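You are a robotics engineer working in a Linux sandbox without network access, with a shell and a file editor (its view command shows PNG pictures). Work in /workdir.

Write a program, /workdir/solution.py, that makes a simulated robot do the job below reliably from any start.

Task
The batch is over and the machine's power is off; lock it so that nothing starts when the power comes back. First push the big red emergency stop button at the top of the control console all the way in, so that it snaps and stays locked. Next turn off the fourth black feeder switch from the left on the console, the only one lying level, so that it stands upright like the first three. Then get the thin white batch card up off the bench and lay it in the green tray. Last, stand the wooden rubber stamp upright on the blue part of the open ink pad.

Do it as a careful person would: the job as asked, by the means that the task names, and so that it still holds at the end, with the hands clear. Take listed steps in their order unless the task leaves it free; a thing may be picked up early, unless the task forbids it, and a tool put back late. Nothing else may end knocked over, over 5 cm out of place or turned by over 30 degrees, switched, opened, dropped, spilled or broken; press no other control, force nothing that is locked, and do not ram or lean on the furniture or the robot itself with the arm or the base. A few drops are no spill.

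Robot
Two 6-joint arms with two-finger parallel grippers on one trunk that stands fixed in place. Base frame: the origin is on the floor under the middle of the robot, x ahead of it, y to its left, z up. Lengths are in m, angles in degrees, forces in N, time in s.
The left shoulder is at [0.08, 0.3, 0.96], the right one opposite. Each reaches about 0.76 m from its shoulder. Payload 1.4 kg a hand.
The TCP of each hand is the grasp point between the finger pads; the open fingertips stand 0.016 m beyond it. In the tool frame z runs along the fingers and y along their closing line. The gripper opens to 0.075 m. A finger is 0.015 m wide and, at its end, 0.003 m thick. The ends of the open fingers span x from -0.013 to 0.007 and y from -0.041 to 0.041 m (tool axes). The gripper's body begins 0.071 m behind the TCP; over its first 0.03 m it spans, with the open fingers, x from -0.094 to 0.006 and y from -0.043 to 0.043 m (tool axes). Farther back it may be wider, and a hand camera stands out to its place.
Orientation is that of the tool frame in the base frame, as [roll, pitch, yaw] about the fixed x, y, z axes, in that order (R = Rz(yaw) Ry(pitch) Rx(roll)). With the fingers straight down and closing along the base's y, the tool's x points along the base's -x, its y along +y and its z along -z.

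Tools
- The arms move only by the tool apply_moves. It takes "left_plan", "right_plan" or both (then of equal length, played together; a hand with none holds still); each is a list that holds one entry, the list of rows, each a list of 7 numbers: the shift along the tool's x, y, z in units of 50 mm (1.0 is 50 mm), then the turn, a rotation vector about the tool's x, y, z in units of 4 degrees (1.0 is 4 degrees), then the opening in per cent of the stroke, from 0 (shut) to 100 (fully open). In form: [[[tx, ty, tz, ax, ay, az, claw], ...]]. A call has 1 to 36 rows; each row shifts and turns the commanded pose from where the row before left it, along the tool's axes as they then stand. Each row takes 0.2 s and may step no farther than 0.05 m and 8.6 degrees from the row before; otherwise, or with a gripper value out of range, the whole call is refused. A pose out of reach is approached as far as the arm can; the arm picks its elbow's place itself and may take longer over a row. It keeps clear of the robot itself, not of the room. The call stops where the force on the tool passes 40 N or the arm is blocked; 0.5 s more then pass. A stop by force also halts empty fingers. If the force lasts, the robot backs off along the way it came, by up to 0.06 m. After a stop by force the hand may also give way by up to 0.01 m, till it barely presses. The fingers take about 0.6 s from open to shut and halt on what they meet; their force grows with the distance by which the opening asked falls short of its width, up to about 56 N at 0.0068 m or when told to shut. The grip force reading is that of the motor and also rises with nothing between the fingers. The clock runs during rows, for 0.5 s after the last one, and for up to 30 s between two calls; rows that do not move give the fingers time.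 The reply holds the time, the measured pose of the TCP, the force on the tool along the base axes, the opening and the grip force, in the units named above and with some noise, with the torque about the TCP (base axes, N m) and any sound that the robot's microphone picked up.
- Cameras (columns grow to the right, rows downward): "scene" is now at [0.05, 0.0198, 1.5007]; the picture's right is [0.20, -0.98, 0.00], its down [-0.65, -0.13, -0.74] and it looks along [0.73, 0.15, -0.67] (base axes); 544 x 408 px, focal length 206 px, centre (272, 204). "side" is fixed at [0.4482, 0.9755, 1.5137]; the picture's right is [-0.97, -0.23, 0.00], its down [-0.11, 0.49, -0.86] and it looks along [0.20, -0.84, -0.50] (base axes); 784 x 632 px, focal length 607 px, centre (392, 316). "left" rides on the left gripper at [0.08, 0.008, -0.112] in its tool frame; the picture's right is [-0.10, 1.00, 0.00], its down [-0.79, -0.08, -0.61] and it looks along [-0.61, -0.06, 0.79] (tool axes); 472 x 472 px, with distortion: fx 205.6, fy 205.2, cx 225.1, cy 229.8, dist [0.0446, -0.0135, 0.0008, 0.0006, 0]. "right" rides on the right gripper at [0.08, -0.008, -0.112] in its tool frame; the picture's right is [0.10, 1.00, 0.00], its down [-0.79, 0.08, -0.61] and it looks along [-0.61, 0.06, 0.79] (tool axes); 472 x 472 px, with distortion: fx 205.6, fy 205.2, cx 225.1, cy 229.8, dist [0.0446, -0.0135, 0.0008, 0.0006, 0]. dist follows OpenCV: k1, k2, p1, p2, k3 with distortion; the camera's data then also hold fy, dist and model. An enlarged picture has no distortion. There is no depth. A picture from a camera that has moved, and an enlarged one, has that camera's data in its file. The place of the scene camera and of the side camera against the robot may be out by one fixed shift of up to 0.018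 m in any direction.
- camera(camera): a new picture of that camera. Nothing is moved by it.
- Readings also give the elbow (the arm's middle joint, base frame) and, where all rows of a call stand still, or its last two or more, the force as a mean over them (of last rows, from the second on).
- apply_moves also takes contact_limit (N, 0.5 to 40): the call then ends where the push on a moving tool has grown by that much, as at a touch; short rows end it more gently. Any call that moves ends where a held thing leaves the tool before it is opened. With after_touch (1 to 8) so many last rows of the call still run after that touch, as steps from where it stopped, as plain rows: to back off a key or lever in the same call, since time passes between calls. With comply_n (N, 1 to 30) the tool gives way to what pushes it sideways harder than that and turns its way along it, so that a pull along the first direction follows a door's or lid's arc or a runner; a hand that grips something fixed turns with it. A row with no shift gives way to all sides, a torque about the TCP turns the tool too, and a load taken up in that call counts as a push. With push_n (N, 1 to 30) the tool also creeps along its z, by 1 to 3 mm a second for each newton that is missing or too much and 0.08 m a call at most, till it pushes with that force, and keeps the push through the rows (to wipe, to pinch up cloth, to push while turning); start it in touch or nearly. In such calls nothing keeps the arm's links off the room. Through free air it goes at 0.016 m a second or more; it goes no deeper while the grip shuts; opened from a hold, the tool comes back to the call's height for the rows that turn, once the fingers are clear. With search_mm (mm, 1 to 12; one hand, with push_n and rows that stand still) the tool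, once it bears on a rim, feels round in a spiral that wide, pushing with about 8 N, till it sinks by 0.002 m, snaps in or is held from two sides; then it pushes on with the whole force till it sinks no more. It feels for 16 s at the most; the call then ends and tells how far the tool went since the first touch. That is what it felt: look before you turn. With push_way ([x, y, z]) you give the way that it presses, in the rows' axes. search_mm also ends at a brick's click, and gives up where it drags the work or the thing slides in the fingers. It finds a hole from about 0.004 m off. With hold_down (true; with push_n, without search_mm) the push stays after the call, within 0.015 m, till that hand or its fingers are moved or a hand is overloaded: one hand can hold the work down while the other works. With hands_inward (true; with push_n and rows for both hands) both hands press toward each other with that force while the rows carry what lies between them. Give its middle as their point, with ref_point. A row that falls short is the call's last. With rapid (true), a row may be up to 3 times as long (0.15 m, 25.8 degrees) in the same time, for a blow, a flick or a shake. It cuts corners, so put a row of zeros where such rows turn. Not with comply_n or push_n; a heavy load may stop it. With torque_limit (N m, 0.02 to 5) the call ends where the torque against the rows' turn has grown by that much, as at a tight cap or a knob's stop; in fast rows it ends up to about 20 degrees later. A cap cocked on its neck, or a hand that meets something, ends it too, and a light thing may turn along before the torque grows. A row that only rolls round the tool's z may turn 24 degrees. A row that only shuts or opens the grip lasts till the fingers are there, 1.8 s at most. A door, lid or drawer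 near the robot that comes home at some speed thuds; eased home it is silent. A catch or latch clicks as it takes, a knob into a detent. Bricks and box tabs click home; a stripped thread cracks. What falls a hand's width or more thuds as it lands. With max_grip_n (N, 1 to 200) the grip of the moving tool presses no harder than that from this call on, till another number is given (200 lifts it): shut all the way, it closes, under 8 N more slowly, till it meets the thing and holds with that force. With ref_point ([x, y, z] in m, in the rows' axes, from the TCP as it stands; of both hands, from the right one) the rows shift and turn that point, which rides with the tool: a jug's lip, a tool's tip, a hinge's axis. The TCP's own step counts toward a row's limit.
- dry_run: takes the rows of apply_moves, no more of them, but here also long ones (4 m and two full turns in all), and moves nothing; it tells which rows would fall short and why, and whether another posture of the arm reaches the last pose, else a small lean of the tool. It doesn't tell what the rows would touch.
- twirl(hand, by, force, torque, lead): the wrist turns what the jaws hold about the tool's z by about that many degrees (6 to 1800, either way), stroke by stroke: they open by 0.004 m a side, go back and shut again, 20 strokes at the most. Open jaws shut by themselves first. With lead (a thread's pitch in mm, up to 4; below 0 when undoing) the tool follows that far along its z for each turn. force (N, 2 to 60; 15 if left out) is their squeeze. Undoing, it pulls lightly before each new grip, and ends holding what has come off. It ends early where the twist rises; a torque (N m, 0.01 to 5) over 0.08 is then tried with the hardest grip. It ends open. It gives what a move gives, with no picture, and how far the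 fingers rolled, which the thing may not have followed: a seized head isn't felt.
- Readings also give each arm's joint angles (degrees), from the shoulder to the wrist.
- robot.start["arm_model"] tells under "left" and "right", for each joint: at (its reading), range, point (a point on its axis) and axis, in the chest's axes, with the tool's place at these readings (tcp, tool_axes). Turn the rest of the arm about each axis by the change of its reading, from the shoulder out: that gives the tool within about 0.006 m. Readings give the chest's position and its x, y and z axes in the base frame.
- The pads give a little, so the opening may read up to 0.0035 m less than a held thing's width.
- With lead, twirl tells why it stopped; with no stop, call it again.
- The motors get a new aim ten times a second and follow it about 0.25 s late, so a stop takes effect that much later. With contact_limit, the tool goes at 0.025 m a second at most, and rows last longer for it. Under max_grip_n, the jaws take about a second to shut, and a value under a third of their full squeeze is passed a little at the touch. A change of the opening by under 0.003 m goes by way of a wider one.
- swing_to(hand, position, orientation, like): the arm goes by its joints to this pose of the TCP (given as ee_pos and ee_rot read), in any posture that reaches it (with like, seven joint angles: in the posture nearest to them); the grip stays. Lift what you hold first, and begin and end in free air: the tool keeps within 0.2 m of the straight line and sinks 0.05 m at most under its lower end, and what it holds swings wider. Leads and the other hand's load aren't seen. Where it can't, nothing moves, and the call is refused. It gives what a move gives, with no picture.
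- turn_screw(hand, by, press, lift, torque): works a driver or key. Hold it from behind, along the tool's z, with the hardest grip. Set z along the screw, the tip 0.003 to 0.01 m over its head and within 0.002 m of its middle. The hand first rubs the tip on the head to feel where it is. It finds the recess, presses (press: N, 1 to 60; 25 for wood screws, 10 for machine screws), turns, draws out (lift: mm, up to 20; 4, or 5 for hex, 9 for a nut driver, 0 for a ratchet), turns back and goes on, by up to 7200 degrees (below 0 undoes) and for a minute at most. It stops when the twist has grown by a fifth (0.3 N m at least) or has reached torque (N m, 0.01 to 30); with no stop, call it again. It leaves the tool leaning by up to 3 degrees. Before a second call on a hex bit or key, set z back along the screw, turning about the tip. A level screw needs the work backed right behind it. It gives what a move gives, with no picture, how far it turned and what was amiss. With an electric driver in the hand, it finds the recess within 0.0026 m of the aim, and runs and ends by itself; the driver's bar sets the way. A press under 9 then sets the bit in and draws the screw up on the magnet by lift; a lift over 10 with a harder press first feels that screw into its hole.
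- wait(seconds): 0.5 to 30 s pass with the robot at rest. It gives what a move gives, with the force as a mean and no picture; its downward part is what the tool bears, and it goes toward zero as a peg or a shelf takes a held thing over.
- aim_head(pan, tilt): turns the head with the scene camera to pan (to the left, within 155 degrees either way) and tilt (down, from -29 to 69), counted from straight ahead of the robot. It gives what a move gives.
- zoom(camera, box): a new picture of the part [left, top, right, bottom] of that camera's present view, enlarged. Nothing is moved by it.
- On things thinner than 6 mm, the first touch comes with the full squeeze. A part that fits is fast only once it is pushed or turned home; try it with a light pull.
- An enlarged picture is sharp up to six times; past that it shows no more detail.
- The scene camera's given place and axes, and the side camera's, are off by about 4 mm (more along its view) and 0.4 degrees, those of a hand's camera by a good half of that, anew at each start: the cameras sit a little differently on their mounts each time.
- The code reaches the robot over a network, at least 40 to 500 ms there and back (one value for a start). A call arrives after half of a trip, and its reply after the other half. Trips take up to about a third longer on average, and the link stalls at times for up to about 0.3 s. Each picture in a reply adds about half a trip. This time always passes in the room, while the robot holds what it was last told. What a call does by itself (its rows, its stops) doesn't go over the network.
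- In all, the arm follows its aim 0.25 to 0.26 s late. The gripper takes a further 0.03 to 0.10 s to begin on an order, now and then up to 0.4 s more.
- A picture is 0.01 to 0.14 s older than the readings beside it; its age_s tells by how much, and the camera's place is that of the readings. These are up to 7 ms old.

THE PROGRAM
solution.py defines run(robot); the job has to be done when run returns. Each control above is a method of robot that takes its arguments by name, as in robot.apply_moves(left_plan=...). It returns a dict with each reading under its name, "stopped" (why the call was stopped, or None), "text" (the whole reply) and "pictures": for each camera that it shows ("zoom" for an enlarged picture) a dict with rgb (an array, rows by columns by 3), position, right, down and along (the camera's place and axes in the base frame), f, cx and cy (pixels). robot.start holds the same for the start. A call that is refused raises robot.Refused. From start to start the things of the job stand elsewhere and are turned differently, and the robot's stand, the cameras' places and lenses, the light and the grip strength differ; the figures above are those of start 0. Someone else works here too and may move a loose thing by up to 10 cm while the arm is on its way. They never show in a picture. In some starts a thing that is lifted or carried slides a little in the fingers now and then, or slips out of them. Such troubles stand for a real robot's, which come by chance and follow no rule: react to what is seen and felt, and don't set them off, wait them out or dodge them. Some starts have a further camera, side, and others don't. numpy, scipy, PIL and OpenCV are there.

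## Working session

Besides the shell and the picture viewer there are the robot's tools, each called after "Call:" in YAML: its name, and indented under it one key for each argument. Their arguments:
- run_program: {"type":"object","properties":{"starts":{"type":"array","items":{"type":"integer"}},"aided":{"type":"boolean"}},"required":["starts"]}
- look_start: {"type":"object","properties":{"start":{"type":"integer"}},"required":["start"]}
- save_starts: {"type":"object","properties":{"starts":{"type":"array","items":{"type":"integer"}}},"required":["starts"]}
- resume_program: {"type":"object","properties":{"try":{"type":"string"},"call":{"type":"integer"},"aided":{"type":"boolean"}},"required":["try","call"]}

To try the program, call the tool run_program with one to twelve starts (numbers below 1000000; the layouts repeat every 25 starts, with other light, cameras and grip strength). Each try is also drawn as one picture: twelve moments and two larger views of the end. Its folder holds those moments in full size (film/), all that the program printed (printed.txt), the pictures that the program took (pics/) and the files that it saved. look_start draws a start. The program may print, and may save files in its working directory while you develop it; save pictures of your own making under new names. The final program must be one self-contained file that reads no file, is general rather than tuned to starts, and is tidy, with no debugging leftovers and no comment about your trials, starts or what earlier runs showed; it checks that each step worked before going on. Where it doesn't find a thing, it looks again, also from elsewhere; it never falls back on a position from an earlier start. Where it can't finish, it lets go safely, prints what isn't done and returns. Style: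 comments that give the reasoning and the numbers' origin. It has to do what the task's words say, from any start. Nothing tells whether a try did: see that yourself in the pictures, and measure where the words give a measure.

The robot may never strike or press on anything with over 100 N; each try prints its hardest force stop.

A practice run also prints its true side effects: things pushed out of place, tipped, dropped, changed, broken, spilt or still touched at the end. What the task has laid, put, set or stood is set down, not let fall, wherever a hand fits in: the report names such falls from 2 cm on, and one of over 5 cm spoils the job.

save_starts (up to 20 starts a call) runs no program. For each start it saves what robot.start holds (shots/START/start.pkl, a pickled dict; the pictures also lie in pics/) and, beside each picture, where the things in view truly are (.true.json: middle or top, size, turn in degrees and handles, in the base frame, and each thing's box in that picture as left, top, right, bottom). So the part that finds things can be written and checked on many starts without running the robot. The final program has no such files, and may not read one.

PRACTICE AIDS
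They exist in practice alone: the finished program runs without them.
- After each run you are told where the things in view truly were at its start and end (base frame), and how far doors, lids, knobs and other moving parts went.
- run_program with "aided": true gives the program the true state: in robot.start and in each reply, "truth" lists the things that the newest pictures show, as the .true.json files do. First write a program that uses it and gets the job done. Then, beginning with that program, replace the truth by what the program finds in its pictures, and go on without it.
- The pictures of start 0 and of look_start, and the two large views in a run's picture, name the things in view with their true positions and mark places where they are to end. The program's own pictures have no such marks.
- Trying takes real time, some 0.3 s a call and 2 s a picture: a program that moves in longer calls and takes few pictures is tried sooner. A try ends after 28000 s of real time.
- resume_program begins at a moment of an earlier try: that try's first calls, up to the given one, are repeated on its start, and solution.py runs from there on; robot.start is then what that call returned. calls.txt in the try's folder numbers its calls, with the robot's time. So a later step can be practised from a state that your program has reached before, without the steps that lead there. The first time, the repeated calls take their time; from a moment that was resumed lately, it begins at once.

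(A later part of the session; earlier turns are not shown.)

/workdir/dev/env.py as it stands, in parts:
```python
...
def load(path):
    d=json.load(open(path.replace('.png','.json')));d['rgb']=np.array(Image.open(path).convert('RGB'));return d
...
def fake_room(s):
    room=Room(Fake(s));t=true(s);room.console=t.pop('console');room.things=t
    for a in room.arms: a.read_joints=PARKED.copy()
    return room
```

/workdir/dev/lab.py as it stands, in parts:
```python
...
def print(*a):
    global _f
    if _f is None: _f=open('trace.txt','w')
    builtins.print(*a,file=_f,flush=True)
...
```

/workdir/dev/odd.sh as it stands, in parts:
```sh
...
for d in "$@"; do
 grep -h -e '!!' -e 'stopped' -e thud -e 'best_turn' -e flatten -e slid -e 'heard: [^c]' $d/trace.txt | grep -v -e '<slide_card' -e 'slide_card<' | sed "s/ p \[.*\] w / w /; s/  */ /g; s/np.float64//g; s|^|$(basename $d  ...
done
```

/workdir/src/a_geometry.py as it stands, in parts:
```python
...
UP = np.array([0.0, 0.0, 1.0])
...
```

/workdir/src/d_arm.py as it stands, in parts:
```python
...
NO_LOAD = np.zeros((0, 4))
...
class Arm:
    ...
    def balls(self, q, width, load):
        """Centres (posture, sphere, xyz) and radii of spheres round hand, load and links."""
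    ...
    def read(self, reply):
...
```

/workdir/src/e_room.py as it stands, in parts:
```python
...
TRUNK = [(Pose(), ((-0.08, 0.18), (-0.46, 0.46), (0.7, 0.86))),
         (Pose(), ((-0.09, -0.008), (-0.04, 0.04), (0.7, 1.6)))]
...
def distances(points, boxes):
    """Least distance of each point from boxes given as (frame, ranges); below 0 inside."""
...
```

Call:
run_program:
  starts: [48,49,75,54,56,57,58,59,60,62,63,64]

```text
start 48: the program ran to its end; ended at 364 s after 207 calls; force stops 0; side effects: none; picture: runs/027_start48/film.png
truly, at the start (base frame, m): emergency stop middle [0.788, 0.27, 1.175], slid to 0.0 (shut 0.0, open 0.008); end cap feeder switch middle [0.807, 0.367, 1.015], turned to 90.0 degrees (shut 0.0, open 90.0); index card middle [0.465, 0.217, 0.88], turned 114.0 degrees; passed tray middle [0.559, -0.026, 0.9], turned -169.0 degrees; rubber stamp middle [0.594, 0.186, 0.919], turned 89.0 degrees; ink pad top [0.652, 0.453, 0.894], turned 27.0 degrees; tools drawer middle [0.581, 0.27, 0.766], slid to 0.0 (shut 0.0, open 0.4); kitchen scale tare button middle [0.614, -0.465, 0.899], slid to -0.0 (shut 0.0, open 0.002); keys drawer middle [0.581, 0.27, 0.651], slid to 0.0 (shut 0.0, open 0.4); ink pad middle [0.635, 0.485, 0.888], turned 27.0 degrees; kitchen scale middle [0.7, -0.41, 0.889], turned -90.0 degrees
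truly, at the end (base frame, m): emergency stop middle [0.796, 0.27, 1.175], slid to 0.008 (shut 0.0, open 0.008); end cap feeder switch middle [0.807, 0.367, 1.015], turned to -0.0 degrees (shut 0.0, open 90.0); index card middle [0.56, -0.019, 0.883], turned -176.0 degrees; passed tray middle [0.559, -0.026, 0.9], turned -169.0 degrees; rubber stamp middle [0.649, 0.452, 0.933], turned -152.0 degrees; ink pad top [0.652, 0.453, 0.894], turned 28.0 degrees
truly, parts that move: emergency stop slides from 0 (shut) to 8 (open) mm: 0 at the start, 0 to 8 on the way, 8 at the end; end cap feeder switch turns from 0 (shut) to 90 (open) degrees: 90 at the start, -0 to 90 on the way, -0 at the end; tools drawer slides from 0 (shut) to 400 (open) mm: 0 at the start, 0 to 0 on the way, 0 at the end; kitchen scale tare button slides from 0 (shut) to 2 (open) mm: -0 at the start, -0 to -0 on the way, -0 at the end; keys drawer slides from 0 (shut) to 400 (open) mm: 0 at the start, 0 to 0 on the way, 0 at the end; index button slides from 0 (shut) to 4 (open) mm: -0 at the start, -0 to -0 on the way, -0 at the end; slides button slides from 0 (shut) to 4 (open) mm: -0 at the start, -0 to -0 on the way, -0 at the end; stop button slides from 0 (shut) to 4 (open) mm: -0 at the start, -0 to -0 on the way, -0 at the end
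Looking again: the right hand did not get where it was sent
All four steps are done.

start 49: the program ran to its end; ended at 321 s after 186 calls; force stops 1, the hardest at 40 N; side effects: none; picture: runs/027_start49/film.png
truly, at the start (base frame, m): emergency stop middle [0.788, 0.22, 1.175], slid to 0.0 (shut 0.0, open 0.008); end cap feeder switch middle [0.807, 0.317, 1.015], turned to 90.0 degrees (shut 0.0, open 90.0); index card middle [0.38, 0.108, 0.88], turned -116.0 degrees; passed tray middle [0.584, -0.065, 0.9], turned 114.0 degrees; rubber stamp middle [0.62, 0.157, 0.919], turned -39.0 degrees; ink pad top [0.5, 0.405, 0.894], turned 62.0 degrees; ink pad middle [0.468, 0.422, 0.888], turned 62.0 degrees; tools drawer middle [0.581, 0.22, 0.766], slid to 0.0 (shut 0.0, open 0.4); keys drawer middle [0.581, 0.22, 0.651], slid to 0.0 (shut 0.0, open 0.4); kitchen scale tare button middle [0.614, -0.515, 0.899], slid to -0.0 (shut 0.0, open 0.002); kitchen scale middle [0.7, -0.46, 0.889], turned -90.0 degrees
truly, at the end (base frame, m): emergency stop middle [0.796, 0.22, 1.175], slid to 0.008 (shut 0.0, open 0.008); end cap feeder switch middle [0.807, 0.317, 1.015], turned to -0.0 degrees (shut 0.0, open 90.0); index card middle [0.596, -0.064, 0.883], turned -63.0 degrees; passed tray middle [0.584, -0.065, 0.9], turned 114.0 degrees; rubber stamp middle [0.497, 0.397, 0.933], turned 64.0 degrees; ink pad top [0.5, 0.405, 0.894], turned 62.0 degrees
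truly, parts that move: emergency stop slides from 0 (shut) to 8 (open) mm: 0 at the start, 0 to 8 on the way, 8 at the end; end cap feeder switch turns from 0 (shut) to 90 (open) degrees: 90 at the start, -0 to 90 on the way, -0 at the end; tools drawer slides from 0 (shut) to 400 (open) mm: 0 at the start, 0 to 0 on the way, 0 at the end; keys drawer slides from 0 (shut) to 400 (open) mm: 0 at the start, 0 to 0 on the way, 0 at the end; kitchen scale tare button slides from 0 (shut) to 2 (open) mm: -0 at the start, -0 to -0 on the way, -0 at the end; index button slides from 0 (shut) to 4 (open) mm: -0 at the start, -0 to -0 on the way, -0 at the end; valve body feeder switch turns from 0 (shut) to 90 (open) degrees: 0 at the start, 0 to 0 on the way, 0 at the end; stop button slides from 0 (shut) to 4 (open) mm: -0 at the start, -0 to -0 on the way, -0 at the end
All four steps are done.

start 75: the program ran to its end; ended at 517 s after 256 calls; force stops 0; side effects: none; picture: runs/027_start75/film.png
truly, at the start (base frame, m): emergency stop middle [0.788, 0.32, 1.175], slid to 0.0 (shut 0.0, open 0.008); end cap feeder switch middle [0.807, 0.417, 1.015], turned to 90.0 degrees (shut 0.0, open 90.0); index card middle [0.438, 0.402, 0.88], turned -113.0 degrees; passed tray middle [0.617, 0.009, 0.9], turned 137.0 degrees; rubber stamp middle [0.504, 0.218, 0.919], turned 67.0 degrees; ink pad top [0.628, 0.415, 0.894], turned 9.0 degrees; tools drawer middle [0.581, 0.32, 0.766], slid to 0.0 (shut 0.0, open 0.4); ink pad middle [0.622, 0.451, 0.888], turned 9.0 degrees; keys drawer middle [0.581, 0.32, 0.651], slid to 0.0 (shut 0.0, open 0.4); kitchen scale middle [0.7, -0.36, 0.889], turned -90.0 degrees
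truly, at the end (base frame, m): emergency stop middle [0.796, 0.32, 1.175], slid to 0.008 (shut 0.0, open 0.008); end cap feeder switch middle [0.807, 0.417, 1.015], turned to -0.0 degrees (shut 0.0, open 90.0); index card middle [0.617, 0.011, 0.883], turned -56.0 degrees; passed tray middle [0.617, 0.009, 0.9], turned 137.0 degrees; rubber stamp middle [0.624, 0.409, 0.933], turned -170.0 degrees; ink pad top [0.628, 0.415, 0.894], turned 9.0 degrees
truly, parts that move: emergency stop slides from 0 (shut) to 8 (open) mm: 0 at the start, 0 to 8 on the way, 8 at the end; end cap feeder switch turns from 0 (shut) to 90 (open) degrees: 90 at the start, -0 to 90 on the way, -0 at the end; tools drawer slides from 0 (shut) to 400 (open) mm: 0 at the start, 0 to 0 on the way, 0 at the end; keys drawer slides from 0 (shut) to 400 (open) mm: 0 at the start, 0 to 0 on the way, 0 at the end; index button slides from 0 (shut) to 4 (open) mm: -0 at the start, -0 to -0 on the way, -0 at the end; slides button slides from 0 (shut) to 4 (open) mm: -0 at the start, -0 to -0 on the way, -0 at the end; feed rate knob turns from -120 (shut) to 120 (open) degrees: 0 at the start, 0 to 0 on the way, 0 at the end; valve body feeder switch turns from 0 (shut) to 90 (open) degrees: 0 at the start, 0 to 0 on the way, 0 at the end
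Looking again: the left hand does not find the card where it was
Looking again: the left hand does not find the card where it was
Looking again: the left hand did not get where it was sent
All four steps are done.

start 54: the program ran to its end; ended at 300 s after 190 calls; force stops 0; side effects: none; picture: runs/027_start54/film.png
truly, at the start (base frame, m): emergency stop middle [0.738, 0.32, 1.175], slid to 0.0 (shut 0.0, open 0.008); end cap feeder switch middle [0.757, 0.417, 1.015], turned to 90.0 degrees (shut 0.0, open 90.0); index card middle [0.385, 0.259, 0.88], turned 179.0 degrees; passed tray middle [0.463, 0.008, 0.9], turned 165.0 degrees; rubber stamp middle [0.646, 0.319, 0.919], turned -138.0 degrees; ink pad top [0.357, 0.6, 0.894], turned -128.0 degrees; ink pad middle [0.385, 0.578, 0.888], turned -128.0 degrees; kitchen scale tare button middle [0.564, -0.415, 0.899], slid to -0.0 (shut 0.0, open 0.002); tools drawer middle [0.531, 0.32, 0.766], slid to 0.0 (shut 0.0, open 0.4); kitchen scale middle [0.65, -0.36, 0.889], turned -90.0 degrees; left cupboard door middle [0.319, -0.573, 0.466], turned to 0.0 degrees (shut 0.0, open 110.0)
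truly, at the end (base frame, m): emergency stop middle [0.746, 0.32, 1.175], slid to 0.008 (shut 0.0, open 0.008); end cap feeder switch middle [0.757, 0.417, 1.015], turned to -0.0 degrees (shut 0.0, open 90.0); index card middle [0.47, 0.015, 0.883], turned 160.0 degrees; passed tray middle [0.463, 0.008, 0.9], turned 165.0 degrees; rubber stamp middle [0.35, 0.6, 0.933], turned -130.0 degrees; ink pad top [0.357, 0.6, 0.894], turned -128.0 degrees; ink pad middle [0.385, 0.578, 0.888], turned -128.0 degrees
truly, parts that move: emergency stop slides from 0 (shut) to 8 (open) mm: 0 at the start, 0 to 8 on the way, 8 at the end; end cap feeder switch turns from 0 (shut) to 90 (open) degrees: 90 at the start, -0 to 90 on the way, -0 at the end; kitchen scale tare button slides from 0 (shut) to 2 (open) mm: -0 at the start, -0 to -0 on the way, -0 at the end; tools drawer slides from 0 (shut) to 400 (open) mm: 0 at the start, 0 to 0 on the way, 0 at the end; left cupboard door turns from 0 (shut) to 110 (open) degrees: 0 at the start, 0 to 0 on the way, 0 at the end; index button slides from 0 (shut) to 4 (open) mm: -0 at the start, -0 to -0 on the way, -0 at the end; slides button slides from 0 (shut) to 4 (open) mm: -0 at the start, -0 to -0 on the way, -0 at the end; feed rate knob turns from -120 (shut) to 120 (open) degrees: 0 at the start, 0 to 0 on the way, 0 at the end
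All four steps are done.

start 56: the program ran to its end; ended at 324 s after 223 calls; force stops 0; side effects: none; picture: runs/027_start56/film.png
truly, at the start (base frame, m): emergency stop middle [0.788, -0.23, 1.175], slid to 0.0 (shut 0.0, open 0.008); end cap feeder switch middle [0.807, -0.133, 1.015], turned to 90.0 degrees (shut 0.0, open 90.0); index card middle [0.411, -0.223, 0.88], turned 89.0 degrees; passed tray middle [0.616, -0.445, 0.9], turned 24.0 degrees; rubber stamp middle [0.587, -0.271, 0.919], turned 179.0 degrees; ink pad top [0.571, -0.014, 0.894], turned -164.0 degrees; tools drawer middle [0.581, -0.23, 0.766], slid to 0.0 (shut 0.0, open 0.4); keys drawer middle [0.581, -0.23, 0.651], slid to 0.0 (shut 0.0, open 0.4); ink pad middle [0.581, -0.049, 0.888], turned -164.0 degrees
truly, at the end (base frame, m): emergency stop middle [0.796, -0.23, 1.175], slid to 0.008 (shut 0.0, open 0.008); end cap feeder switch middle [0.807, -0.133, 1.015], turned to -0.0 degrees (shut 0.0, open 90.0); index card middle [0.62, -0.454, 0.883], turned 28.0 degrees; passed tray middle [0.616, -0.445, 0.9], turned 24.0 degrees; rubber stamp middle [0.566, -0.013, 0.933], turned -164.0 degrees; ink pad top [0.571, -0.014, 0.894], turned -164.0 degrees
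truly, parts that move: emergency stop slides from 0 (shut) to 8 (open) mm: 0 at the start, 0 to 8 on the way, 8 at the end; end cap feeder switch turns from 0 (shut) to 90 (open) degrees: 90 at the start, -0 to 90 on the way, -0 at the end; tools drawer slides from 0 (shut) to 400 (open) mm: 0 at the start, 0 to 0 on the way, 0 at the end; keys drawer slides from 0 (shut) to 400 (open) mm: 0 at the start, 0 to 0 on the way, 0 at the end; spare housing feeder switch turns from 0 (shut) to 90 (open) degrees: 0 at the start, 0 to 0 on the way, 0 at the end; reset button slides from 0 (shut) to 4 (open) mm: -0 at the start, -0 to -0 on the way, -0 at the end; main housing feeder switch turns from 0 (shut) to 90 (open) degrees: 0 at the start, 0 to 0 on the way, 0 at the end; start button slides from 0 (shut) to 4 (open) mm: -0 at the start, -0 to -0 on the way, -0 at the end
All four steps are done.

start 57: the program ran to its end; ended at 462 s after 342 calls; force stops 0; side effects: none; picture: runs/027_start57/film.png
truly, at the start (base frame, m): emergency stop middle [0.788, 0.27, 1.175], slid to 0.0 (shut 0.0, open 0.008); end cap feeder switch middle [0.807, 0.367, 1.015], turned to 90.0 degrees (shut 0.0, open 90.0); index card middle [0.465, 0.292, 0.88], turned 114.0 degrees; passed tray middle [0.613, 0.024, 0.9], turned 161.0 degrees; rubber stamp middle [0.62, 0.299, 0.919], turned 117.0 degrees; ink pad top [0.374, 0.483, 0.894], turned -168.0 degrees; ink pad middle [0.381, 0.448, 0.888], turned -168.0 degrees; tools drawer middle [0.581, 0.27, 0.766], slid to 0.0 (shut 0.0, open 0.4); kitchen scale tare button middle [0.614, -0.465, 0.899], slid to -0.0 (shut 0.0, open 0.002); keys drawer middle [0.581, 0.27, 0.651], slid to 0.0 (shut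 0.0, open 0.4); kitchen scale middle [0.7, -0.41, 0.889], turned -90.0 degrees
truly, at the end (base frame, m): emergency stop middle [0.796, 0.27, 1.175], slid to 0.008 (shut 0.0, open 0.008); end cap feeder switch middle [0.807, 0.367, 1.015], turned to -0.0 degrees (shut 0.0, open 90.0); index card middle [0.342, 0.249, 0.88], turned 117.0 degrees; passed tray middle [0.613, 0.024, 0.9], turned 161.0 degrees; rubber stamp middle [0.62, 0.299, 0.919], turned 116.0 degrees; ink pad top [0.374, 0.483, 0.894], turned -168.0 degrees; ink pad middle [0.381, 0.448, 0.888], turned -168.0 degrees
truly, parts that move: emergency stop slides from 0 (shut) to 8 (open) mm: 0 at the start, 0 to 8 on the way, 8 at the end; end cap feeder switch turns from 0 (shut) to 90 (open) degrees: 90 at the start, -0 to 90 on the way, -0 at the end; tools drawer slides from 0 (shut) to 400 (open) mm: 0 at the start, 0 to 0 on the way, 0 at the end; kitchen scale tare button slides from 0 (shut) to 2 (open) mm: -0 at the start, -0 to -0 on the way, -0 at the end; keys drawer slides from 0 (shut) to 400 (open) mm: 0 at the start, 0 to 0 on the way, 0 at the end; index button slides from 0 (shut) to 4 (open) mm: -0 at the start, -0 to -0 on the way, -0 at the end; slides button slides from 0 (shut) to 4 (open) mm: -0 at the start, -0 to -0 on the way, -0 at the end; valve body feeder switch turns from 0 (shut) to 90 (open) degrees: 0 at the start, 0 to 0 on the way, 0 at the end
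Looking again: the left hand does not find the card where it was
Looking again: the card has not followed the fingertip
Looking again: the left hand did not get where it was sent
Looking again: the left hand did not get where it was sent
Looking again: the left hand did not get where it was sent
Looking again: the left hand did not get where it was sent
Looking again: the left hand did not get where it was sent
Looking again: the left hand did not get where it was sent
Looking again: the left hand did not get where it was sent
Looking again: the left hand did not get where it was sent
Looking again: the left hand did not get where it was sent
Looking again: the left hand did not get where it was sent
Looking again: the left hand did not get where it was sent
Not done: lay the card in the tray; stand the stamp on the ink pad

start 58: the program ran to its end; ended at 296 s after 190 calls; force stops 1, the hardest at 40 N; side effects: none; picture: runs/027_start58/film.png
truly, at the start (base frame, m): emergency stop middle [0.788, -0.23, 1.175], slid to 0.0 (shut 0.0, open 0.008); end cap feeder switch middle [0.807, -0.133, 1.015], turned to 90.0 degrees (shut 0.0, open 90.0); index card middle [0.476, -0.254, 0.88], turned -16.0 degrees; passed tray middle [0.455, -0.464, 0.9], turned -166.0 degrees; rubber stamp middle [0.682, -0.319, 0.919], turned -81.0 degrees; ink pad top [0.556, 0.026, 0.894], turned -168.0 degrees; tools drawer middle [0.581, -0.23, 0.766], slid to 0.0 (shut 0.0, open 0.4); ink pad middle [0.564, -0.009, 0.888], turned -168.0 degrees; keys drawer middle [0.581, -0.23, 0.651], slid to 0.0 (shut 0.0, open 0.4)
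truly, at the end (base frame, m): emergency stop middle [0.796, -0.23, 1.175], slid to 0.008 (shut 0.0, open 0.008); end cap feeder switch middle [0.807, -0.133, 1.015], turned to 0.0 degrees (shut 0.0, open 90.0); index card middle [0.461, -0.466, 0.883], turned 2.0 degrees; passed tray middle [0.456, -0.465, 0.9], turned -167.0 degrees; rubber stamp middle [0.553, 0.026, 0.933], turned 10.0 degrees; ink pad top [0.556, 0.026, 0.894], turned -168.0 degrees
truly, parts that move: emergency stop slides from 0 (shut) to 8 (open) mm: 0 at the start, 0 to 8 on the way, 8 at the end; end cap feeder switch turns from 0 (shut) to 90 (open) degrees: 90 at the start, -0 to 90 on the way, 0 at the end; tools drawer slides from 0 (shut) to 400 (open) mm: 0 at the start, 0 to 0 on the way, 0 at the end; keys drawer slides from 0 (shut) to 400 (open) mm: 0 at the start, 0 to 0 on the way, 0 at the end; reset button slides from 0 (shut) to 4 (open) mm: -0 at the start, -0 to -0 on the way, -0 at the end; spare housing feeder switch turns from 0 (shut) to 90 (open) degrees: 0 at the start, 0 to 0 on the way, 0 at the end; start button slides from 0 (shut) to 4 (open) mm: -0 at the start, -0 to -0 on the way, -0 at the end; main housing feeder switch turns from 0 (shut) to 90 (open) degrees: 0 at the start, 0 to 0 on the way, 0 at the end
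All four steps are done.

start 59: the program ran to its end; ended at 331 s after 203 calls; force stops 0; side effects: none; picture: runs/027_start59/film.png
truly, at the start (base frame, m): emergency stop middle [0.788, 0.32, 1.175], slid to 0.0 (shut 0.0, open 0.008); end cap feeder switch middle [0.807, 0.417, 1.015], turned to 90.0 degrees (shut 0.0, open 90.0); index card middle [0.388, 0.246, 0.88], turned 124.0 degrees; passed tray middle [0.542, 0.039, 0.9], turned -107.0 degrees; rubber stamp middle [0.707, 0.279, 0.919], turned 16.0 degrees; ink pad top [0.599, 0.463, 0.894], turned -57.0 degrees; tools drawer middle [0.581, 0.32, 0.766], slid to 0.0 (shut 0.0, open 0.4); kitchen scale tare button middle [0.614, -0.415, 0.899], slid to -0.0 (shut 0.0, open 0.002); ink pad middle [0.63, 0.483, 0.888], turned -57.0 degrees; keys drawer middle [0.581, 0.32, 0.651], slid to 0.0 (shut 0.0, open 0.4); kitchen scale middle [0.7, -0.36, 0.889], turned -90.0 degrees
truly, at the end (base frame, m): emergency stop middle [0.796, 0.32, 1.175], slid to 0.008 (shut 0.0, open 0.008); end cap feeder switch middle [0.807, 0.417, 1.015], turned to 0.0 degrees (shut 0.0, open 90.0); index card middle [0.554, 0.034, 0.883], turned 75.0 degrees; passed tray middle [0.542, 0.039, 0.9], turned -107.0 degrees; rubber stamp middle [0.6, 0.46, 0.933], turned 123.0 degrees; ink pad top [0.599, 0.463, 0.894], turned -57.0 degrees
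truly, parts that move: emergency stop slides from 0 (shut) to 8 (open) mm: 0 at the start, 0 to 8 on the way, 8 at the end; end cap feeder switch turns from 0 (shut) to 90 (open) degrees: 90 at the start, -0 to 90 on the way, 0 at the end; tools drawer slides from 0 (shut) to 400 (open) mm: 0 at the start, 0 to 0 on the way, 0 at the end; kitchen scale tare button slides from 0 (shut) to 2 (open) mm: -0 at the start, -0 to -0 on the way, -0 at the end; keys drawer slides from 0 (shut) to 400 (open) mm: 0 at the start, 0 to 0 on the way, 0 at the end; index button slides from 0 (shut) to 4 (open) mm: -0 at the start, -0 to -0 on the way, -0 at the end; slides button slides from 0 (shut) to 4 (open) mm: -0 at the start, -0 to -0 on the way, -0 at the end; feed rate knob turns from -120 (shut) to 120 (open) degrees: 0 at the start, 0 to 0 on the way, 0 at the end
All four steps are done.

start 60: the program ran to its end; ended at 336 s after 217 calls; force stops 0; side effects: none; picture: runs/027_start60/film.png
truly, at the start (base frame, m): emergency stop middle [0.791, 0.253, 1.175], slid to 0.0 (shut 0.0, open 0.008); end cap feeder switch middle [0.736, 0.335, 1.015], turned to 90.0 degrees (shut 0.0, open 90.0); index card middle [0.533, 0.035, 0.88], turned 19.0 degrees; passed tray middle [0.718, -0.091, 0.9], turned -142.0 degrees; rubber stamp middle [0.682, 0.174, 0.919], turned -149.0 degrees; ink pad top [0.482, 0.223, 0.894], turned -34.0 degrees; ink pad middle [0.502, 0.253, 0.888], turned -34.0 degrees; main switch middle [0.606, 0.465, 0.932], turned to 0.0 degrees (shut 0.0, open 90.0); spare housing feeder switch middle [0.596, 0.475, 1.015], turned to 0.0 degrees (shut 0.0, open 90.0); main housing feeder switch middle [0.642, 0.429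, 1.015], turned to 0.0 degrees (shut 0.0, open 90.0); reset button middle [0.599, 0.479, 1.085], slid to -0.0 (shut 0.0, open 0.004); air shut-off valve middle [0.692, 0.381, 0.932], turned to 90.0 degrees (shut 0.0, open 90.0); start button middle [0.646, 0.432, 1.085], slid to -0.0 (shut 0.0, open 0.004); valve body feeder switch middle [0.689, 0.382, 1.015], turned to 0.0 degrees (shut 0.0, open 90.0); stop button middle [0.692, 0.385, 1.085], slid to -0.0 (shut 0.0, open 0.004)
truly, at the end (base frame, m): emergency stop middle [0.796, 0.259, 1.175], slid to 0.008 (shut 0.0, open 0.008); end cap feeder switch middle [0.736, 0.335, 1.015], turned to 0.0 degrees (shut 0.0, open 90.0); index card middle [0.72, -0.091, 0.883], turned 37.0 degrees; passed tray middle [0.718, -0.091, 0.9], turned -142.0 degrees; rubber stamp middle [0.48, 0.233, 0.933], turned 146.0 degrees; ink pad top [0.482, 0.223, 0.894], turned -34.0 degrees
truly, parts that move: emergency stop slides from 0 (shut) to 8 (open) mm: 0 at the start, 0 to 8 on the way, 8 at the end; end cap feeder switch turns from 0 (shut) to 90 (open) degrees: 90 at the start, -0 to 90 on the way, 0 at the end; main switch turns from 0 (shut) to 90 (open) degrees: 0 at the start, 0 to 0 on the way, 0 at the end; spare housing feeder switch turns from 0 (shut) to 90 (open) degrees: 0 at the start, 0 to 0 on the way, 0 at the end; main housing feeder switch turns from 0 (shut) to 90 (open) degrees: 0 at the start, 0 to 0 on the way, 0 at the end; reset button slides from 0 (shut) to 4 (open) mm: -0 at the start, -0 to -0 on the way, -0 at the end; air shut-off valve turns from 0 (shut) to 90 (open) degrees: 90 at the start, 90 to 90 on the way, 90 at the end; start button slides from 0 (shut) to 4 (open) mm: -0 at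 the start, -0 to -0 on the way, -0 at the end
All four steps are done.

start 62: the program ran to its end; ended at 278 s after 190 calls; force stops 0; side effects: none; picture: runs/027_start62/film.png
truly, at the start (base frame, m): emergency stop middle [0.788, 0.22, 1.175], slid to 0.0 (shut 0.0, open 0.008); end cap feeder switch middle [0.807, 0.317, 1.015], turned to 90.0 degrees (shut 0.0, open 90.0); index card middle [0.467, 0.252, 0.88], turned 137.0 degrees; passed tray middle [0.614, -0.013, 0.9], turned -26.0 degrees; rubber stamp middle [0.638, 0.129, 0.919], turned -100.0 degrees; ink pad top [0.579, 0.403, 0.894], turned -171.0 degrees; ink pad middle [0.585, 0.367, 0.888], turned -171.0 degrees; tools drawer middle [0.581, 0.22, 0.766], slid to 0.0 (shut 0.0, open 0.4); keys drawer middle [0.581, 0.22, 0.651], slid to 0.0 (shut 0.0, open 0.4); kitchen scale tare button middle [0.614, -0.515, 0.899], slid to -0.0 (shut 0.0, open 0.002); kitchen scale middle [0.7, -0.46, 0.889], turned -90.0 degrees
truly, at the end (base frame, m): emergency stop middle [0.796, 0.22, 1.175], slid to 0.008 (shut 0.0, open 0.008); end cap feeder switch middle [0.807, 0.317, 1.015], turned to -0.0 degrees (shut 0.0, open 90.0); index card middle [0.624, -0.007, 0.883], turned 150.0 degrees; passed tray middle [0.614, -0.013, 0.9], turned -26.0 degrees; rubber stamp middle [0.579, 0.402, 0.933], turned 9.0 degrees; ink pad top [0.579, 0.403, 0.894], turned -171.0 degrees
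truly, parts that move: emergency stop slides from 0 (shut) to 8 (open) mm: 0 at the start, 0 to 8 on the way, 8 at the end; end cap feeder switch turns from 0 (shut) to 90 (open) degrees: 90 at the start, -0 to 90 on the way, -0 at the end; tools drawer slides from 0 (shut) to 400 (open) mm: 0 at the start, 0 to 0 on the way, 0 at the end; keys drawer slides from 0 (shut) to 400 (open) mm: 0 at the start, 0 to 0 on the way, 0 at the end; kitchen scale tare button slides from 0 (shut) to 2 (open) mm: -0 at the start, -0 to -0 on the way, -0 at the end; index button slides from 0 (shut) to 4 (open) mm: -0 at the start, -0 to -0 on the way, -0 at the end; valve body feeder switch turns from 0 (shut) to 90 (open) degrees: 0 at the start, 0 to 0 on the way, 0 at the end; stop button slides from 0 (shut) to 4 (open) mm: -0 at the start, -0 to -0 on the way, -0 at the end
All four steps are done.

start 63: the program ran to its end; ended at 295 s after 190 calls; force stops 0; side effects: none; picture: runs/027_start63/film.png
truly, at the start (base frame, m): emergency stop middle [0.788, 0.22, 1.175], slid to 0.0 (shut 0.0, open 0.008); end cap feeder switch middle [0.807, 0.317, 1.015], turned to 90.0 degrees (shut 0.0, open 90.0); index card middle [0.47, 0.096, 0.88], turned 32.0 degrees; passed tray middle [0.638, -0.021, 0.9], turned -89.0 degrees; rubber stamp middle [0.629, 0.252, 0.919], turned 88.0 degrees; ink pad top [0.383, 0.288, 0.894], turned 2.0 degrees; ink pad middle [0.382, 0.324, 0.888], turned 2.0 degrees; tools drawer middle [0.581, 0.22, 0.766], slid to 0.0 (shut 0.0, open 0.4); kitchen scale tare button middle [0.614, -0.515, 0.899], slid to -0.0 (shut 0.0, open 0.002); keys drawer middle [0.581, 0.22, 0.651], slid to 0.0 (shut 0.0, open 0.4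); kitchen scale middle [0.7, -0.46, 0.889], turned -90.0 degrees
truly, at the end (base frame, m): emergency stop middle [0.796, 0.22, 1.175], slid to 0.008 (shut 0.0, open 0.008); end cap feeder switch middle [0.807, 0.317, 1.015], turned to -0.0 degrees (shut 0.0, open 90.0); index card middle [0.649, -0.02, 0.883], turned 94.0 degrees; passed tray middle [0.638, -0.021, 0.9], turned -89.0 degrees; rubber stamp middle [0.385, 0.292, 0.933], turned 0.0 degrees; ink pad top [0.383, 0.288, 0.894], turned 2.0 degrees; ink pad middle [0.382, 0.324, 0.888], turned 2.0 degrees
truly, parts that move: emergency stop slides from 0 (shut) to 8 (open) mm: 0 at the start, 0 to 8 on the way, 8 at the end; end cap feeder switch turns from 0 (shut) to 90 (open) degrees: 90 at the start, -0 to 90 on the way, -0 at the end; tools drawer slides from 0 (shut) to 400 (open) mm: 0 at the start, 0 to 0 on the way, 0 at the end; kitchen scale tare button slides from 0 (shut) to 2 (open) mm: -0 at the start, -0 to -0 on the way, -0 at the end; keys drawer slides from 0 (shut) to 400 (open) mm: 0 at the start, 0 to 0 on the way, 0 at the end; index button slides from 0 (shut) to 4 (open) mm: -0 at the start, -0 to -0 on the way, -0 at the end; valve body feeder switch turns from 0 (shut) to 90 (open) degrees: 0 at the start, 0 to 0 on the way, 0 at the end; stop button slides from 0 (shut) to 4 (open) mm: -0 at the start, -0 to -0 on the way, -0 at the end
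All four steps are done.

start 64: the program ran to its end; ended at 349 s after 229 calls; force stops 1, the hardest at 40 N; side effects: none; picture: runs/027_start64/film.png
truly, at the start (base frame, m): emergency stop middle [0.738, -0.08, 1.175], slid to 0.0 (shut 0.0, open 0.008); end cap feeder switch middle [0.757, 0.017, 1.015], turned to 90.0 degrees (shut 0.0, open 90.0); index card middle [0.348, -0.087, 0.88], turned -63.0 degrees; passed tray middle [0.544, -0.399, 0.9], turned -28.0 degrees; rubber stamp middle [0.615, -0.116, 0.919], turned -29.0 degrees; ink pad top [0.395, 0.127, 0.894], turned 65.0 degrees; ink pad middle [0.362, 0.143, 0.888], turned 65.0 degrees
truly, at the end (base frame, m): emergency stop middle [0.746, -0.08, 1.175], slid to 0.008 (shut 0.0, open 0.008); end cap feeder switch middle [0.757, 0.017, 1.015], turned to -0.0 degrees (shut 0.0, open 90.0); index card middle [0.555, -0.397, 0.883], turned -28.0 degrees; passed tray middle [0.544, -0.399, 0.9], turned -28.0 degrees; rubber stamp middle [0.394, 0.12, 0.933], turned 64.0 degrees; ink pad top [0.395, 0.127, 0.894], turned 65.0 degrees
truly, parts that move: emergency stop slides from 0 (shut) to 8 (open) mm: 0 at the start, 0 to 8 on the way, 8 at the end; end cap feeder switch turns from 0 (shut) to 90 (open) degrees: 90 at the start, -0 to 90 on the way, -0 at the end; start button slides from 0 (shut) to 4 (open) mm: -0 at the start, -0 to -0 on the way, -0 at the end; reset button slides from 0 (shut) to 4 (open) mm: -0 at the start, -0 to -0 on the way, -0 at the end; main housing feeder switch turns from 0 (shut) to 90 (open) degrees: 0 at the start, 0 to 0 on the way, 0 at the end; spare housing feeder switch turns from 0 (shut) to 90 (open) degrees: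 0 at the start, 0 to 0 on the way, 0 at the end; stop button slides from 0 (shut) to 4 (open) mm: -0 at the start, -0 to -0 on the way, -0 at the end; valve body feeder switch turns from 0 (shut) to 90 (open) degrees: 0 at the start, 0 to 0 on the way, 0 at the end
Looking again: the right hand does not find the card where it was
All four steps are done.
```

```bash
cd /workdir && grep -v -e '   search' -e '   fit' -e '   note' runs/027_start57/trace.txt | sed -n '/choose the card/,$p' | sed 's/  */ /g; s/np.float64//g; s/ tq \[[^]]*\]//; s/ left \[.*err/ err/' | head -84 | cut -c1-175
```

```text
 choose the card {'left': (124, 195, 1.83), 'right': (0, 195, -inf)}
 132.7 l sweep<travel<take 25 p [0.4881 0.2845 0.9613] lag [ 4. -1. -3.] F [-10. 0. -4.] w 0.0 39.2 
 surprise 0.6 [-5.2 2.2 -4.1] [0.3 0.6 0.1]
 learn agree 0.85 n 171 tool moved [ 3.1 -1.6 3.7] [-0.3 -0.8 -0.1] err [-0.6 0.7 -1.4 1.3 -2.1 -2.1] [10. -4. -2. 1. 0. -0.]
 sight card (array([0.477 , 0.2864, 0.8758]), 114, '') False
 135.8 l line<slide_card<move_card 5 p [0.4936 0.2863 0.9161] lag [-0. 2. -7.] F [-4. -1. 0.] w 0.0 38.1 
 surprise 15.2 [64.1 40.1 0.2] [-0.1 -0.1 0.7]
 learn agree 0.84 n 103 tool moved [-0.1 0. -0.2] [ 0.1 0. -0. ] err [-0.6 0.7 -1.4 1.3 -2. -2.1] [10. -4. -2. 1. 0. -0.]
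 sight card (array([0.541 , 0.3266, 0.8758]), 115, '') True
!! Trouble the left hand does not find the card where it was
 142.7 l sweep<travel<park 24 p [0.049 0.5346 1.0355] lag [ 0. -1. -0.] F [1. 3. 2.] w 0.0 38.2 
 choose the card {'left': (73, 195, 1.5), 'right': (0, 195, -inf)}
 154.9 l sweep<travel<take 27 p [0.5485 0.3202 0.9562] lag [ 6. 1. -2.] F [-6. 0. -2.] w 0.0 38.2 
 surprise 0.1 [1.4 0.5 1.6] [ 0. -0.4 -0. ]
 learn agree 0.85 n 177 tool moved [-1. -0.4 -1.6] [-0. 0.3 0. ] err [-0.6 0.8 -1.2 1.5 -2. -2. ] [10. -4. -2. 1. 0. -0.]
 sight card (array([0.5419, 0.3247, 0.8758]), 114, '') False
 157.7 l line<slide_card<move_card 4 p [0.5522 0.3269 0.9133] lag [ 0. 1. -7.] F [ 3. -0. 3.] w 0.0 38.6 
 surprise 0.5 [ 0.5 2.3 -0.2] [-0. 0. 0.3]
 learn agree 0.86 n 166 tool moved [-0.2 -1.5 0.2] [ 0. -0. -0.2] err [-0.4 0.7 -1.2 1.4 -2. -2.1] [10. -4. -2. 1. 0. -0.]
 sight card (array([0.5422, 0.3256, 0.8758]), 115, '') False
 160.0 l line<draw<slide_card 1 p [0.5513 0.3266 0.9029] lag [ 1. 0. -7.] F [ 1. -2. 3.] w 0.0 39.3 
 161.9 l line<draw<slide_card 6 p [0.5645 0.3272 0.8951] lag [-13. -1. -26.] F [0. 0. 7.] w 0.0 38.8 
 == touch [13. 0.6 -1.1]
 165.4 l line<draw<slide_card 7 p [0.5648 0.3279 0.9225] lag [ 3. 0. 10.] F [-1. -1. -2.] w 0.0 38.0 
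 surprise 0.7 [-2.7 -1.8 0.9] [-0. -0.2 -0. ]
 learn agree 0.87 n 172 tool moved [-0.4 -0. -0.9] [-0. 0.2 0. ] err [-0.4 0.8 -1.1 1.5 -2. -2.1] [10. -4. -2. 1. 0. -0.]
 sight card (array([0.5529, 0.3262, 0.8758]), 115, '') True
!! Trouble the card has not followed the fingertip
 173.0 l sweep<travel<park 28 p [0.047 0.5347 1.0354] lag [ 1. -4. -0.] F [ 1. -0. -1.] w 0.0 38.8 
 choose the card {'left': (64, 195, 1.37), 'right': (0, 195, -inf)}
 185.6 l sweep<travel<take 28 p [0.5638 0.3176 0.9589] lag [ 5. -1. -2.] F [-12. -0. -5.] w 0.0 38.1 
 surprise 0.5 [-3.1 -2.1 -2.2] [-0.1 0. -0.3]
 learn agree 0.86 n 173 tool moved [1.6 2. 1.8] [ 0.1 -0.3 0.3] err [-0.5 0.6 -1.1 1.3 -1.9 -2. ] [11. -3. -2. 1. -0. -0.]
 sight card (array([0.5523, 0.3252, 0.8758]), 115, '') False
 188.6 l line<slide_card<move_card 4 p [0.5666 0.3229 0.9125] lag [-0. 1. -4.] F [ 4. -0. 2.] w 0.0 38.2 
 surprise 0.6 [0. 3.1 0.3] [-0. -0.3 0.2]
 learn agree 0.85 n 164 tool moved [-0.1 -2. -0.3] [-0. 0.1 -0.2] err [-0.3 0.7 -1.1 1.4 -1.9 -1.9] [11. -3. -1. 1. -0. -0.]
 sight card (array([0.5522, 0.3263, 0.8758]), 115, '') False
 190.8 l line<draw<slide_card 1 p [0.5655 0.3245 0.9086] lag [1. 1. 3.] F [ 5. -0. 1.] w 0.0 38.5 
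 193.0 l line<draw<slide_card 7 p [0.5723 0.3231 0.8946] lag [ -7. 1. -23.] F [4. 1. 9.] w 0.0 38.4 
 == touch [ 9.9 -2.2 -1.4]
 211.2 l line<draw<slide_card 73 p [0.391 0.2447 0.8972] lag [-26. -2. -17.] F [5. 2. 4.] w 0.0 38.4 
 213.4 l line<draw<slide_card 7 p [0.371 0.2413 0.8974] lag [-28. 0. -18.] F [4. 2. 4.] w 0.0 38.8 
 215.8 l line<draw<slide_card 8 p [0.3726 0.2449 0.927 ] lag [ 2. -2. 7.] F [-3. -1. -4.] w 0.0 39.1 
 surprise 1.6 [ 5.7 -3.3 2.9] [-0.2 0. 3.2]
 learn agree 0.85 n 172 tool moved [-1. 0.5 -2.8] [0.1 0.1 0. ] err [-0.3 0.3 -0.4 1.2 -1.7 -2. ] [13. -3. -2. 1. -0. -0.]
 sight card (array([0.3659, 0.245 , 0.8758]), 118, '') True
 218.2 l line<draw<slide_card 2 p [0.3785 0.2431 0.903 ] lag [ 2. -3. 2.] F [-6. -1. -2.] w 0.0 38.2 
 220.0 l line<draw<slide_card 5 p [0.3894 0.2404 0.8941] lag [-11. 0. -18.] F [-4. 0. 11.] w 0.0 38.4 
 == touch [10.9 -4. -1.9]
 223.4 l line<draw<slide_card 7 p [0.3794 0.241 0.8951] lag [-17. 3. -13.] F [ 3. -0. 4.] w 0.0 38.2 
 225.0 l line<draw<slide_card 4 p [0.3706 0.2426 0.895 ] lag [-20. 3. -13.] F [ 2. -1. 3.] w 0.0 39.4 
 227.2 l line<draw<slide_card 7 p [0.3703 0.2427 0.9279] lag [ 3. -2. 6.] F [-0. -1. -1.] w 0.0 38.6 
 surprise 0.8 [-4.3 -2.1 0.2] [-0.1 0. -0.6]
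 learn agree 0.84 n 170 tool moved [-0. 0.1 -0.1] [ 0. -0. 0.] err [-0.3 0.3 -0.4 1.2 -1.7 -2. ] [13. -3. -2. 1. -0. -0.]
 sight card (array([0.3542, 0.2431, 0.8758]), 117, '') True
 233.3 l sweep<travel<park 21 p [0.0522 0.5375 1.0315] lag [-1. -2. 1.] F [ 2. -4. -5.] w 0.0 38.9 
 == pinch left angle -160 pitch 18 roll -90 bite 0.022 turn 0 inset 0.011 rating 2.38
 243.3 l sweep<travel<take 17 p [0.2808 0.3338 0.947 ] lag [ 1. -33. 4.] F [ 1. -0. 2.] w 0.0241 0.1 ["left hand out of reach, approached as far as the arm can: row 16 (row 16
 surprise 0.4 [-2.9 0.4 -0.6] [ 0.4 0.9 -0.2]
 learn agree 0.93 n 162 tool moved [ 0.9 -0. 0.1] [-0.3 -0.6 0.2] err [-0.6 0.5 -0.4 1.1 -2.4 -2.4] [13. -4. -3. 1. -0. -0.]
 sight card (array([0.3531, 0.2436, 0.8758]), 117, '') False
 245.5 l line<pinch_card<pc 6 p [0.2813 0.3329 0.9466] lag [ -2. -41. -56.] F [-0. 0. 1.] w 0.0241 0.0 ["left hand out of reach, approached as far as the arm can: row 1 (row 1
 246.5 l line<settle<pinch_card 6 p [0.2813 0.3329 0.9466] lag [ -6. -37. -58.] F [0. 3. 0.] w 0.0241 0.0 ["left hand out of reach, approached as far as the arm can: row 1 (ro
 247.5 l line<settle<pinch_card 6 p [0.2812 0.333 0.9466] lag [ -1. -31. -57.] F [-0. 1. 0.] w 0.0241 0.0 ["left hand out of reach, approached as far as the arm can: row 1 (ro
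 248.5 l line<settle<pinch_card 6 p [0.2812 0.3328 0.9466] lag [ -1. -31. -57.] F [-0. 2. 0.] w 0.0241 0.1 ["left hand out of reach, approached as far as the arm can: row 1 (r
!! Trouble the left hand did not get where it was sent
 253.2 l sweep<travel<park 15 p [0.0531 0.5323 1.0315] lag [-2. -1. 4.] F [ 1. 1. -0.] w 0.0241 0.1 
 == pinch left angle -160 pitch 12 roll -90 bite 0.022 turn 0 inset 0.011 rating 2.36
 263.3 l sweep<travel<take 19 p [0.2739 0.3495 0.9392] lag [ 8. -46. 5.] F [-1. 0. 2.] w 0.0241 0.1 ["left hand out of reach, approached as far as the arm can: row 17 (row 17:
 surprise 0.4 [-1.7 0.9 0.4] [0. 0.4 0.1]
 learn agree 0.91 n 155 tool moved [ 0.4 -0.3 -0.2] [ 0. -0.2 -0. ] err [-0.6 0.5 -0.3 1.1 -2.5 -2.5] [13. -4. -3. 1. -0. -0.]
 sight card (array([0.3531, 0.2439, 0.8758]), 117, '') False
 265.5 l line<pinch_card<pc 6 p [0.2742 0.3491 0.939 ] lag [ 2. -57. -57.] F [-1. -0. 2.] w 0.0241 0.0 ["left hand out of reach, approached as far as the arm can: row 1 (row 1
 266.5 l line<settle<pinch_card 6 p [0.2742 0.3491 0.939 ] lag [ 5. -47. -54.] F [-0. 1. 1.] w 0.0241 0.1 ["left hand out of reach, approached as far as the arm can: row 1 (ro
 267.4 l line<settle<pinch_card 6 p [0.2742 0.349 0.9389] lag [ 5. -47. -54.] F [-1. 0. 2.] w 0.0241 0.1 ["left hand out of reach, approached as far as the arm can: row 1 (row
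 268.5 l line<settle<pinch_card 6 p [0.2742 0.349 0.9389] lag [ 5. -47. -54.] F [-0. 1. 3.] w 0.0241 0.1 ["left hand out of reach, approached as far as the arm can: row 1 (row
!! Trouble the left hand did not get where it was sent
 273.5 l sweep<travel<park 16 p [0.053 0.5309 1.0313] lag [-2. 0. 4.] F [ 0. 2. -0.] w 0.0241 0.1 
 == pinch left angle -160 pitch 12 roll -90 bite 0.022 turn 0 inset 0.011 rating 2.37
 284.0 l sweep<travel<take 19 p [0.2757 0.3468 0.9376] lag [ 6. -43. 7.] F [-1. 1. 0.] w 0.0241 0.1 ["left hand out of reach, approached as far as the arm can: row 17 (row 17:
 surprise 0.2 [-1.1 0.5 0.5] [0.1 0.2 0.1]
 learn agree 0.92 n 157 tool moved [ 0.2 -0.1 -0.2] [-0. -0.1 -0. ] err [-0.6 0.6 -0.3 1.1 -2.6 -2.6] [13. -4. -3. 1. -0. -0.]
 sight card (array([0.3534, 0.2436, 0.8758]), 117, '') False
```

```bash
cd /workdir && grep -h 'out of reach' runs/027_start57/trace.txt | sed 's/.*\["left hand/left hand/' | head -3; echo; grep -h -e '== pinch' runs/027_start57/trace.txt | cut -c1-110; for s in runs/027_start48 runs/027_start75 runs/026_start52; do echo $s; grep -h -B6 'did not get' $s/trace.txt | grep -v -e learn -e sight -e surprise| sed 's/  */ /g; s/ tq \[[^]]*\]//' | cut -c1-420 | tail -3; done; grep -h 'out of reach' runs/02[0-7]_*/trace.txt | sed 's/.*(row [0-9]*: //' | sed 's/[0-9.]\+/N/g' | cut -c1-120 | sort | uniq -c | sort -rn | head
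```

```text
left hand out of reach, approached as far as the arm can: row 16 (row 16: the arm would meet the robot's body; short by 0.011 m and 3.0 degrees)"]
left hand out of reach, approached as far as the arm can: row 1 (row 1: the arm would meet the robot's body; short by 0.02 m and 4.0 degrees)"]
left hand out of reach, approached as far as the arm can: row 1 (row 1: the arm would meet the robot's body; short by 0.019 m and 3.0 degrees)"]

   == pinch left angle -160 pitch 18 roll -90 bite 0.022 turn 0 inset 0.011 rating 2.38
   == pinch left angle -160 pitch 12 roll -90 bite 0.022 turn 0 inset 0.011 rating 2.36
   == pinch left angle -160 pitch 12 roll -90 bite 0.022 turn 0 inset 0.011 rating 2.37
   == pinch left angle -160 pitch 12 roll -90 bite 0.022 turn 0 inset 0.011 rating 2.38
   == pinch left angle -160 pitch 12 roll -90 bite 0.022 turn 0 inset 0.011 rating 2.38
   == pinch left angle -160 pitch 12 roll -90 bite 0.022 turn 0 inset 0.011 rating 2.38
   == pinch left angle -160 pitch 12 roll -90 bite 0.022 turn 0 inset 0.011 rating 2.38
   == pinch left angle -160 pitch 12 roll -90 bite 0.022 turn 0 inset 0.011 rating 2.38
   == pinch left angle -160 pitch 12 roll -90 bite 0.022 turn 0 inset 0.011 rating 2.39
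   == pinch left angle -160 pitch 12 roll -90 bite 0.022 turn 0 inset 0.011 rating 2.39
   == pinch left angle -160 pitch 12 roll -90 bite 0.022 turn 0 inset 0.011 rating 2.39
runs/027_start48
 199.4 r line<settle<pinch_card 2 p [0.2821 0.2013 0.9034] lag [ -7. 0. -21.] F [ 0. -2. 1.] w 0.0244 0.0 ['right hand out of reach, approached as far as the arm can: row 1 (row 1: the arm would meet the other arm; short by 0.014 m and 1.0 degrees)']
 200.4 r line<settle<pinch_card 2 p [0.2821 0.2013 0.9034] lag [ -7. 0. -21.] F [ 0. -2. 2.] w 0.0244 0.0 ['right hand out of reach, approached as far as the arm can: row 1 (row 1: the arm would meet the other arm; short by 0.013 m and 1.0 degrees)']
!! Trouble the right hand did not get where it was sent
runs/027_start75
 260.7 l line<settle<pinch_card 6 p [0.2659 0.257 0.9506] lag [ -6. -20. -58.] F [ 0. -1. -0.] w 0.024 0.1 ["left hand out of reach, approached as far as the arm can: row 1 (row 1: the arm would meet the robot's body; short by 0.012 m and 2.0 degrees)"]
 261.9 l line<settle<pinch_card 6 p [0.2659 0.257 0.9506] lag [ -6. -20. -58.] F [-0. -2. 1.] w 0.024 0.1 ["left hand out of reach, approached as far as the arm can: row 1 (row 1: the arm would meet the robot's body; short by 0.013 m and 2.0 degrees)"]
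!! Trouble the left hand did not get where it was sent
runs/026_start52
 159.5 r _follow<line<settle 4 p [ 0.2671 -0.232 0.9464] lag [ -3. -9. -46.] F [-0. 1. 3.] w 0.0241 0.1 ["right hand out of reach, approached as far as the arm can: row 1 (row 1: the arm would meet the robot's body; short by 0.015 m and 1.0 degrees)"]
 160.3 r _follow<line<settle 4 p [ 0.2664 -0.2334 0.9421] lag [ -2. -8. -42.] F [ 0. -0. 1.] w 0.0241 0.1 ["right hand out of reach, approached as far as the arm can: row 1 (row 1: the arm would meet the robot's body; short by 0.012 m and 1.0 degrees)"]
!! Trouble the right hand did not get where it was sent
     68 the arm would meet the robot's body; short by N m and N degrees)"]
     18 joint N at its end (N is at the shoulder); short by N m and N degrees)']
      4 the arm would meet the other arm; short by N m and N degrees)']
      3 the arm can't take that pose from this posture; short by N m and N degrees)"]
      2 the arm is stretched; short by N m and N degrees)']
```

```bash
cd /workdir && grep -l dry_run dev/* runs/*/calls.txt 2>/dev/null | head; cat > dev/b1.py <<'EOF'
exec(open('/workdir/dev/env.py').read())
import re
for d,s in (('027_start57',57),('027_start75',75),('027_start48',48),('026_start52',52)):
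    M=pickle.load(open(f'/workdir/runs/{d}/moves.pkl','rb'));room=fake_room(s);seen=[]
    for name,free,r,q0,goal,aim,q1,way,d0,known in M:
        if not known and free and np.abs(goal-q1).max()>4 and not any(np.abs(q1-x).max()<3 for x in seen):
            seen.append(q1);arm=room.arms[name=='right']
            for lab,q in (('stop',q1),('goal',goal)):
                c,rad=arm.balls(q,0.024,NO_LOAD);g=distances(c,TRUNK)[0]-rad
                feet=np.array([a.base-UP*dn for a in room.arms for dn in (0,0.05,0.1)])
                ap=(np.linalg.norm(c[0][:,None]-feet,axis=-1)-0.055-rad[:,None])[:-5]
                i=np.unravel_index(ap.argmin(),ap.shape)
                print(s,name,lab,q.round(0),'trunk %.3f ball %d'%(g.min(),g.argmin()),c[0][g.argmin()].round(3),'feet %.3f'%ap.min(),int(i[0]),int(i[1]),c[0][i[0]].round(3))
EOF
python3 dev/b1.py | sed 's/  */ /g'
```

```text
dev/x4.py
runs/004_start0/calls.txt
runs/019_start4/calls.txt
57 left stop [-54. -5. 140. 51. 27. -7.] trunk 0.080 ball 12 [0.211 0.407 0.962] feet 0.016 19 0 [0.136 0.341 0.988]
57 left goal [-50. -5. 144. 48. 20. -7.] trunk 0.075 ball 12 [0.216 0.382 0.955] feet 0.007 19 0 [0.136 0.323 0.981]
57 left stop [-58. -0. 138. 56. 28. -16.] trunk 0.070 ball 12 [0.202 0.422 0.954] feet 0.015 19 0 [0.128 0.355 0.98 ]
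57 left goal [-51. 2. 144. 53. 15. -19.] trunk 0.062 ball 12 [0.214 0.382 0.941] feet 0.001 19 0 [0.132 0.326 0.966]
75 left stop [ 58. 5. 133. 68. 156. 29.] trunk 0.079 ball 13 [0.207 0.176 0.961] feet 0.026 19 0 [0.13 0.239 1. ]
75 left goal [ 66. 7. 134. 68. 160. 32.] trunk 0.073 ball 13 [0.192 0.16 0.958] feet 0.023 19 0 [0.123 0.234 0.994]
52 right stop [ 61. -4. 146. 41. 160. 2.] trunk 0.060 ball 12 [ 0.199 -0.187 0.944] feet 0.016 19 3 [ 0.139 -0.265 0.986]
52 right goal [ 61. 3. 153. 25. 160. -0.] trunk 0.017 ball 12 [ 0.197 -0.194 0.9 ] feet 0.009 19 3 [ 0.137 -0.272 0.942]
```

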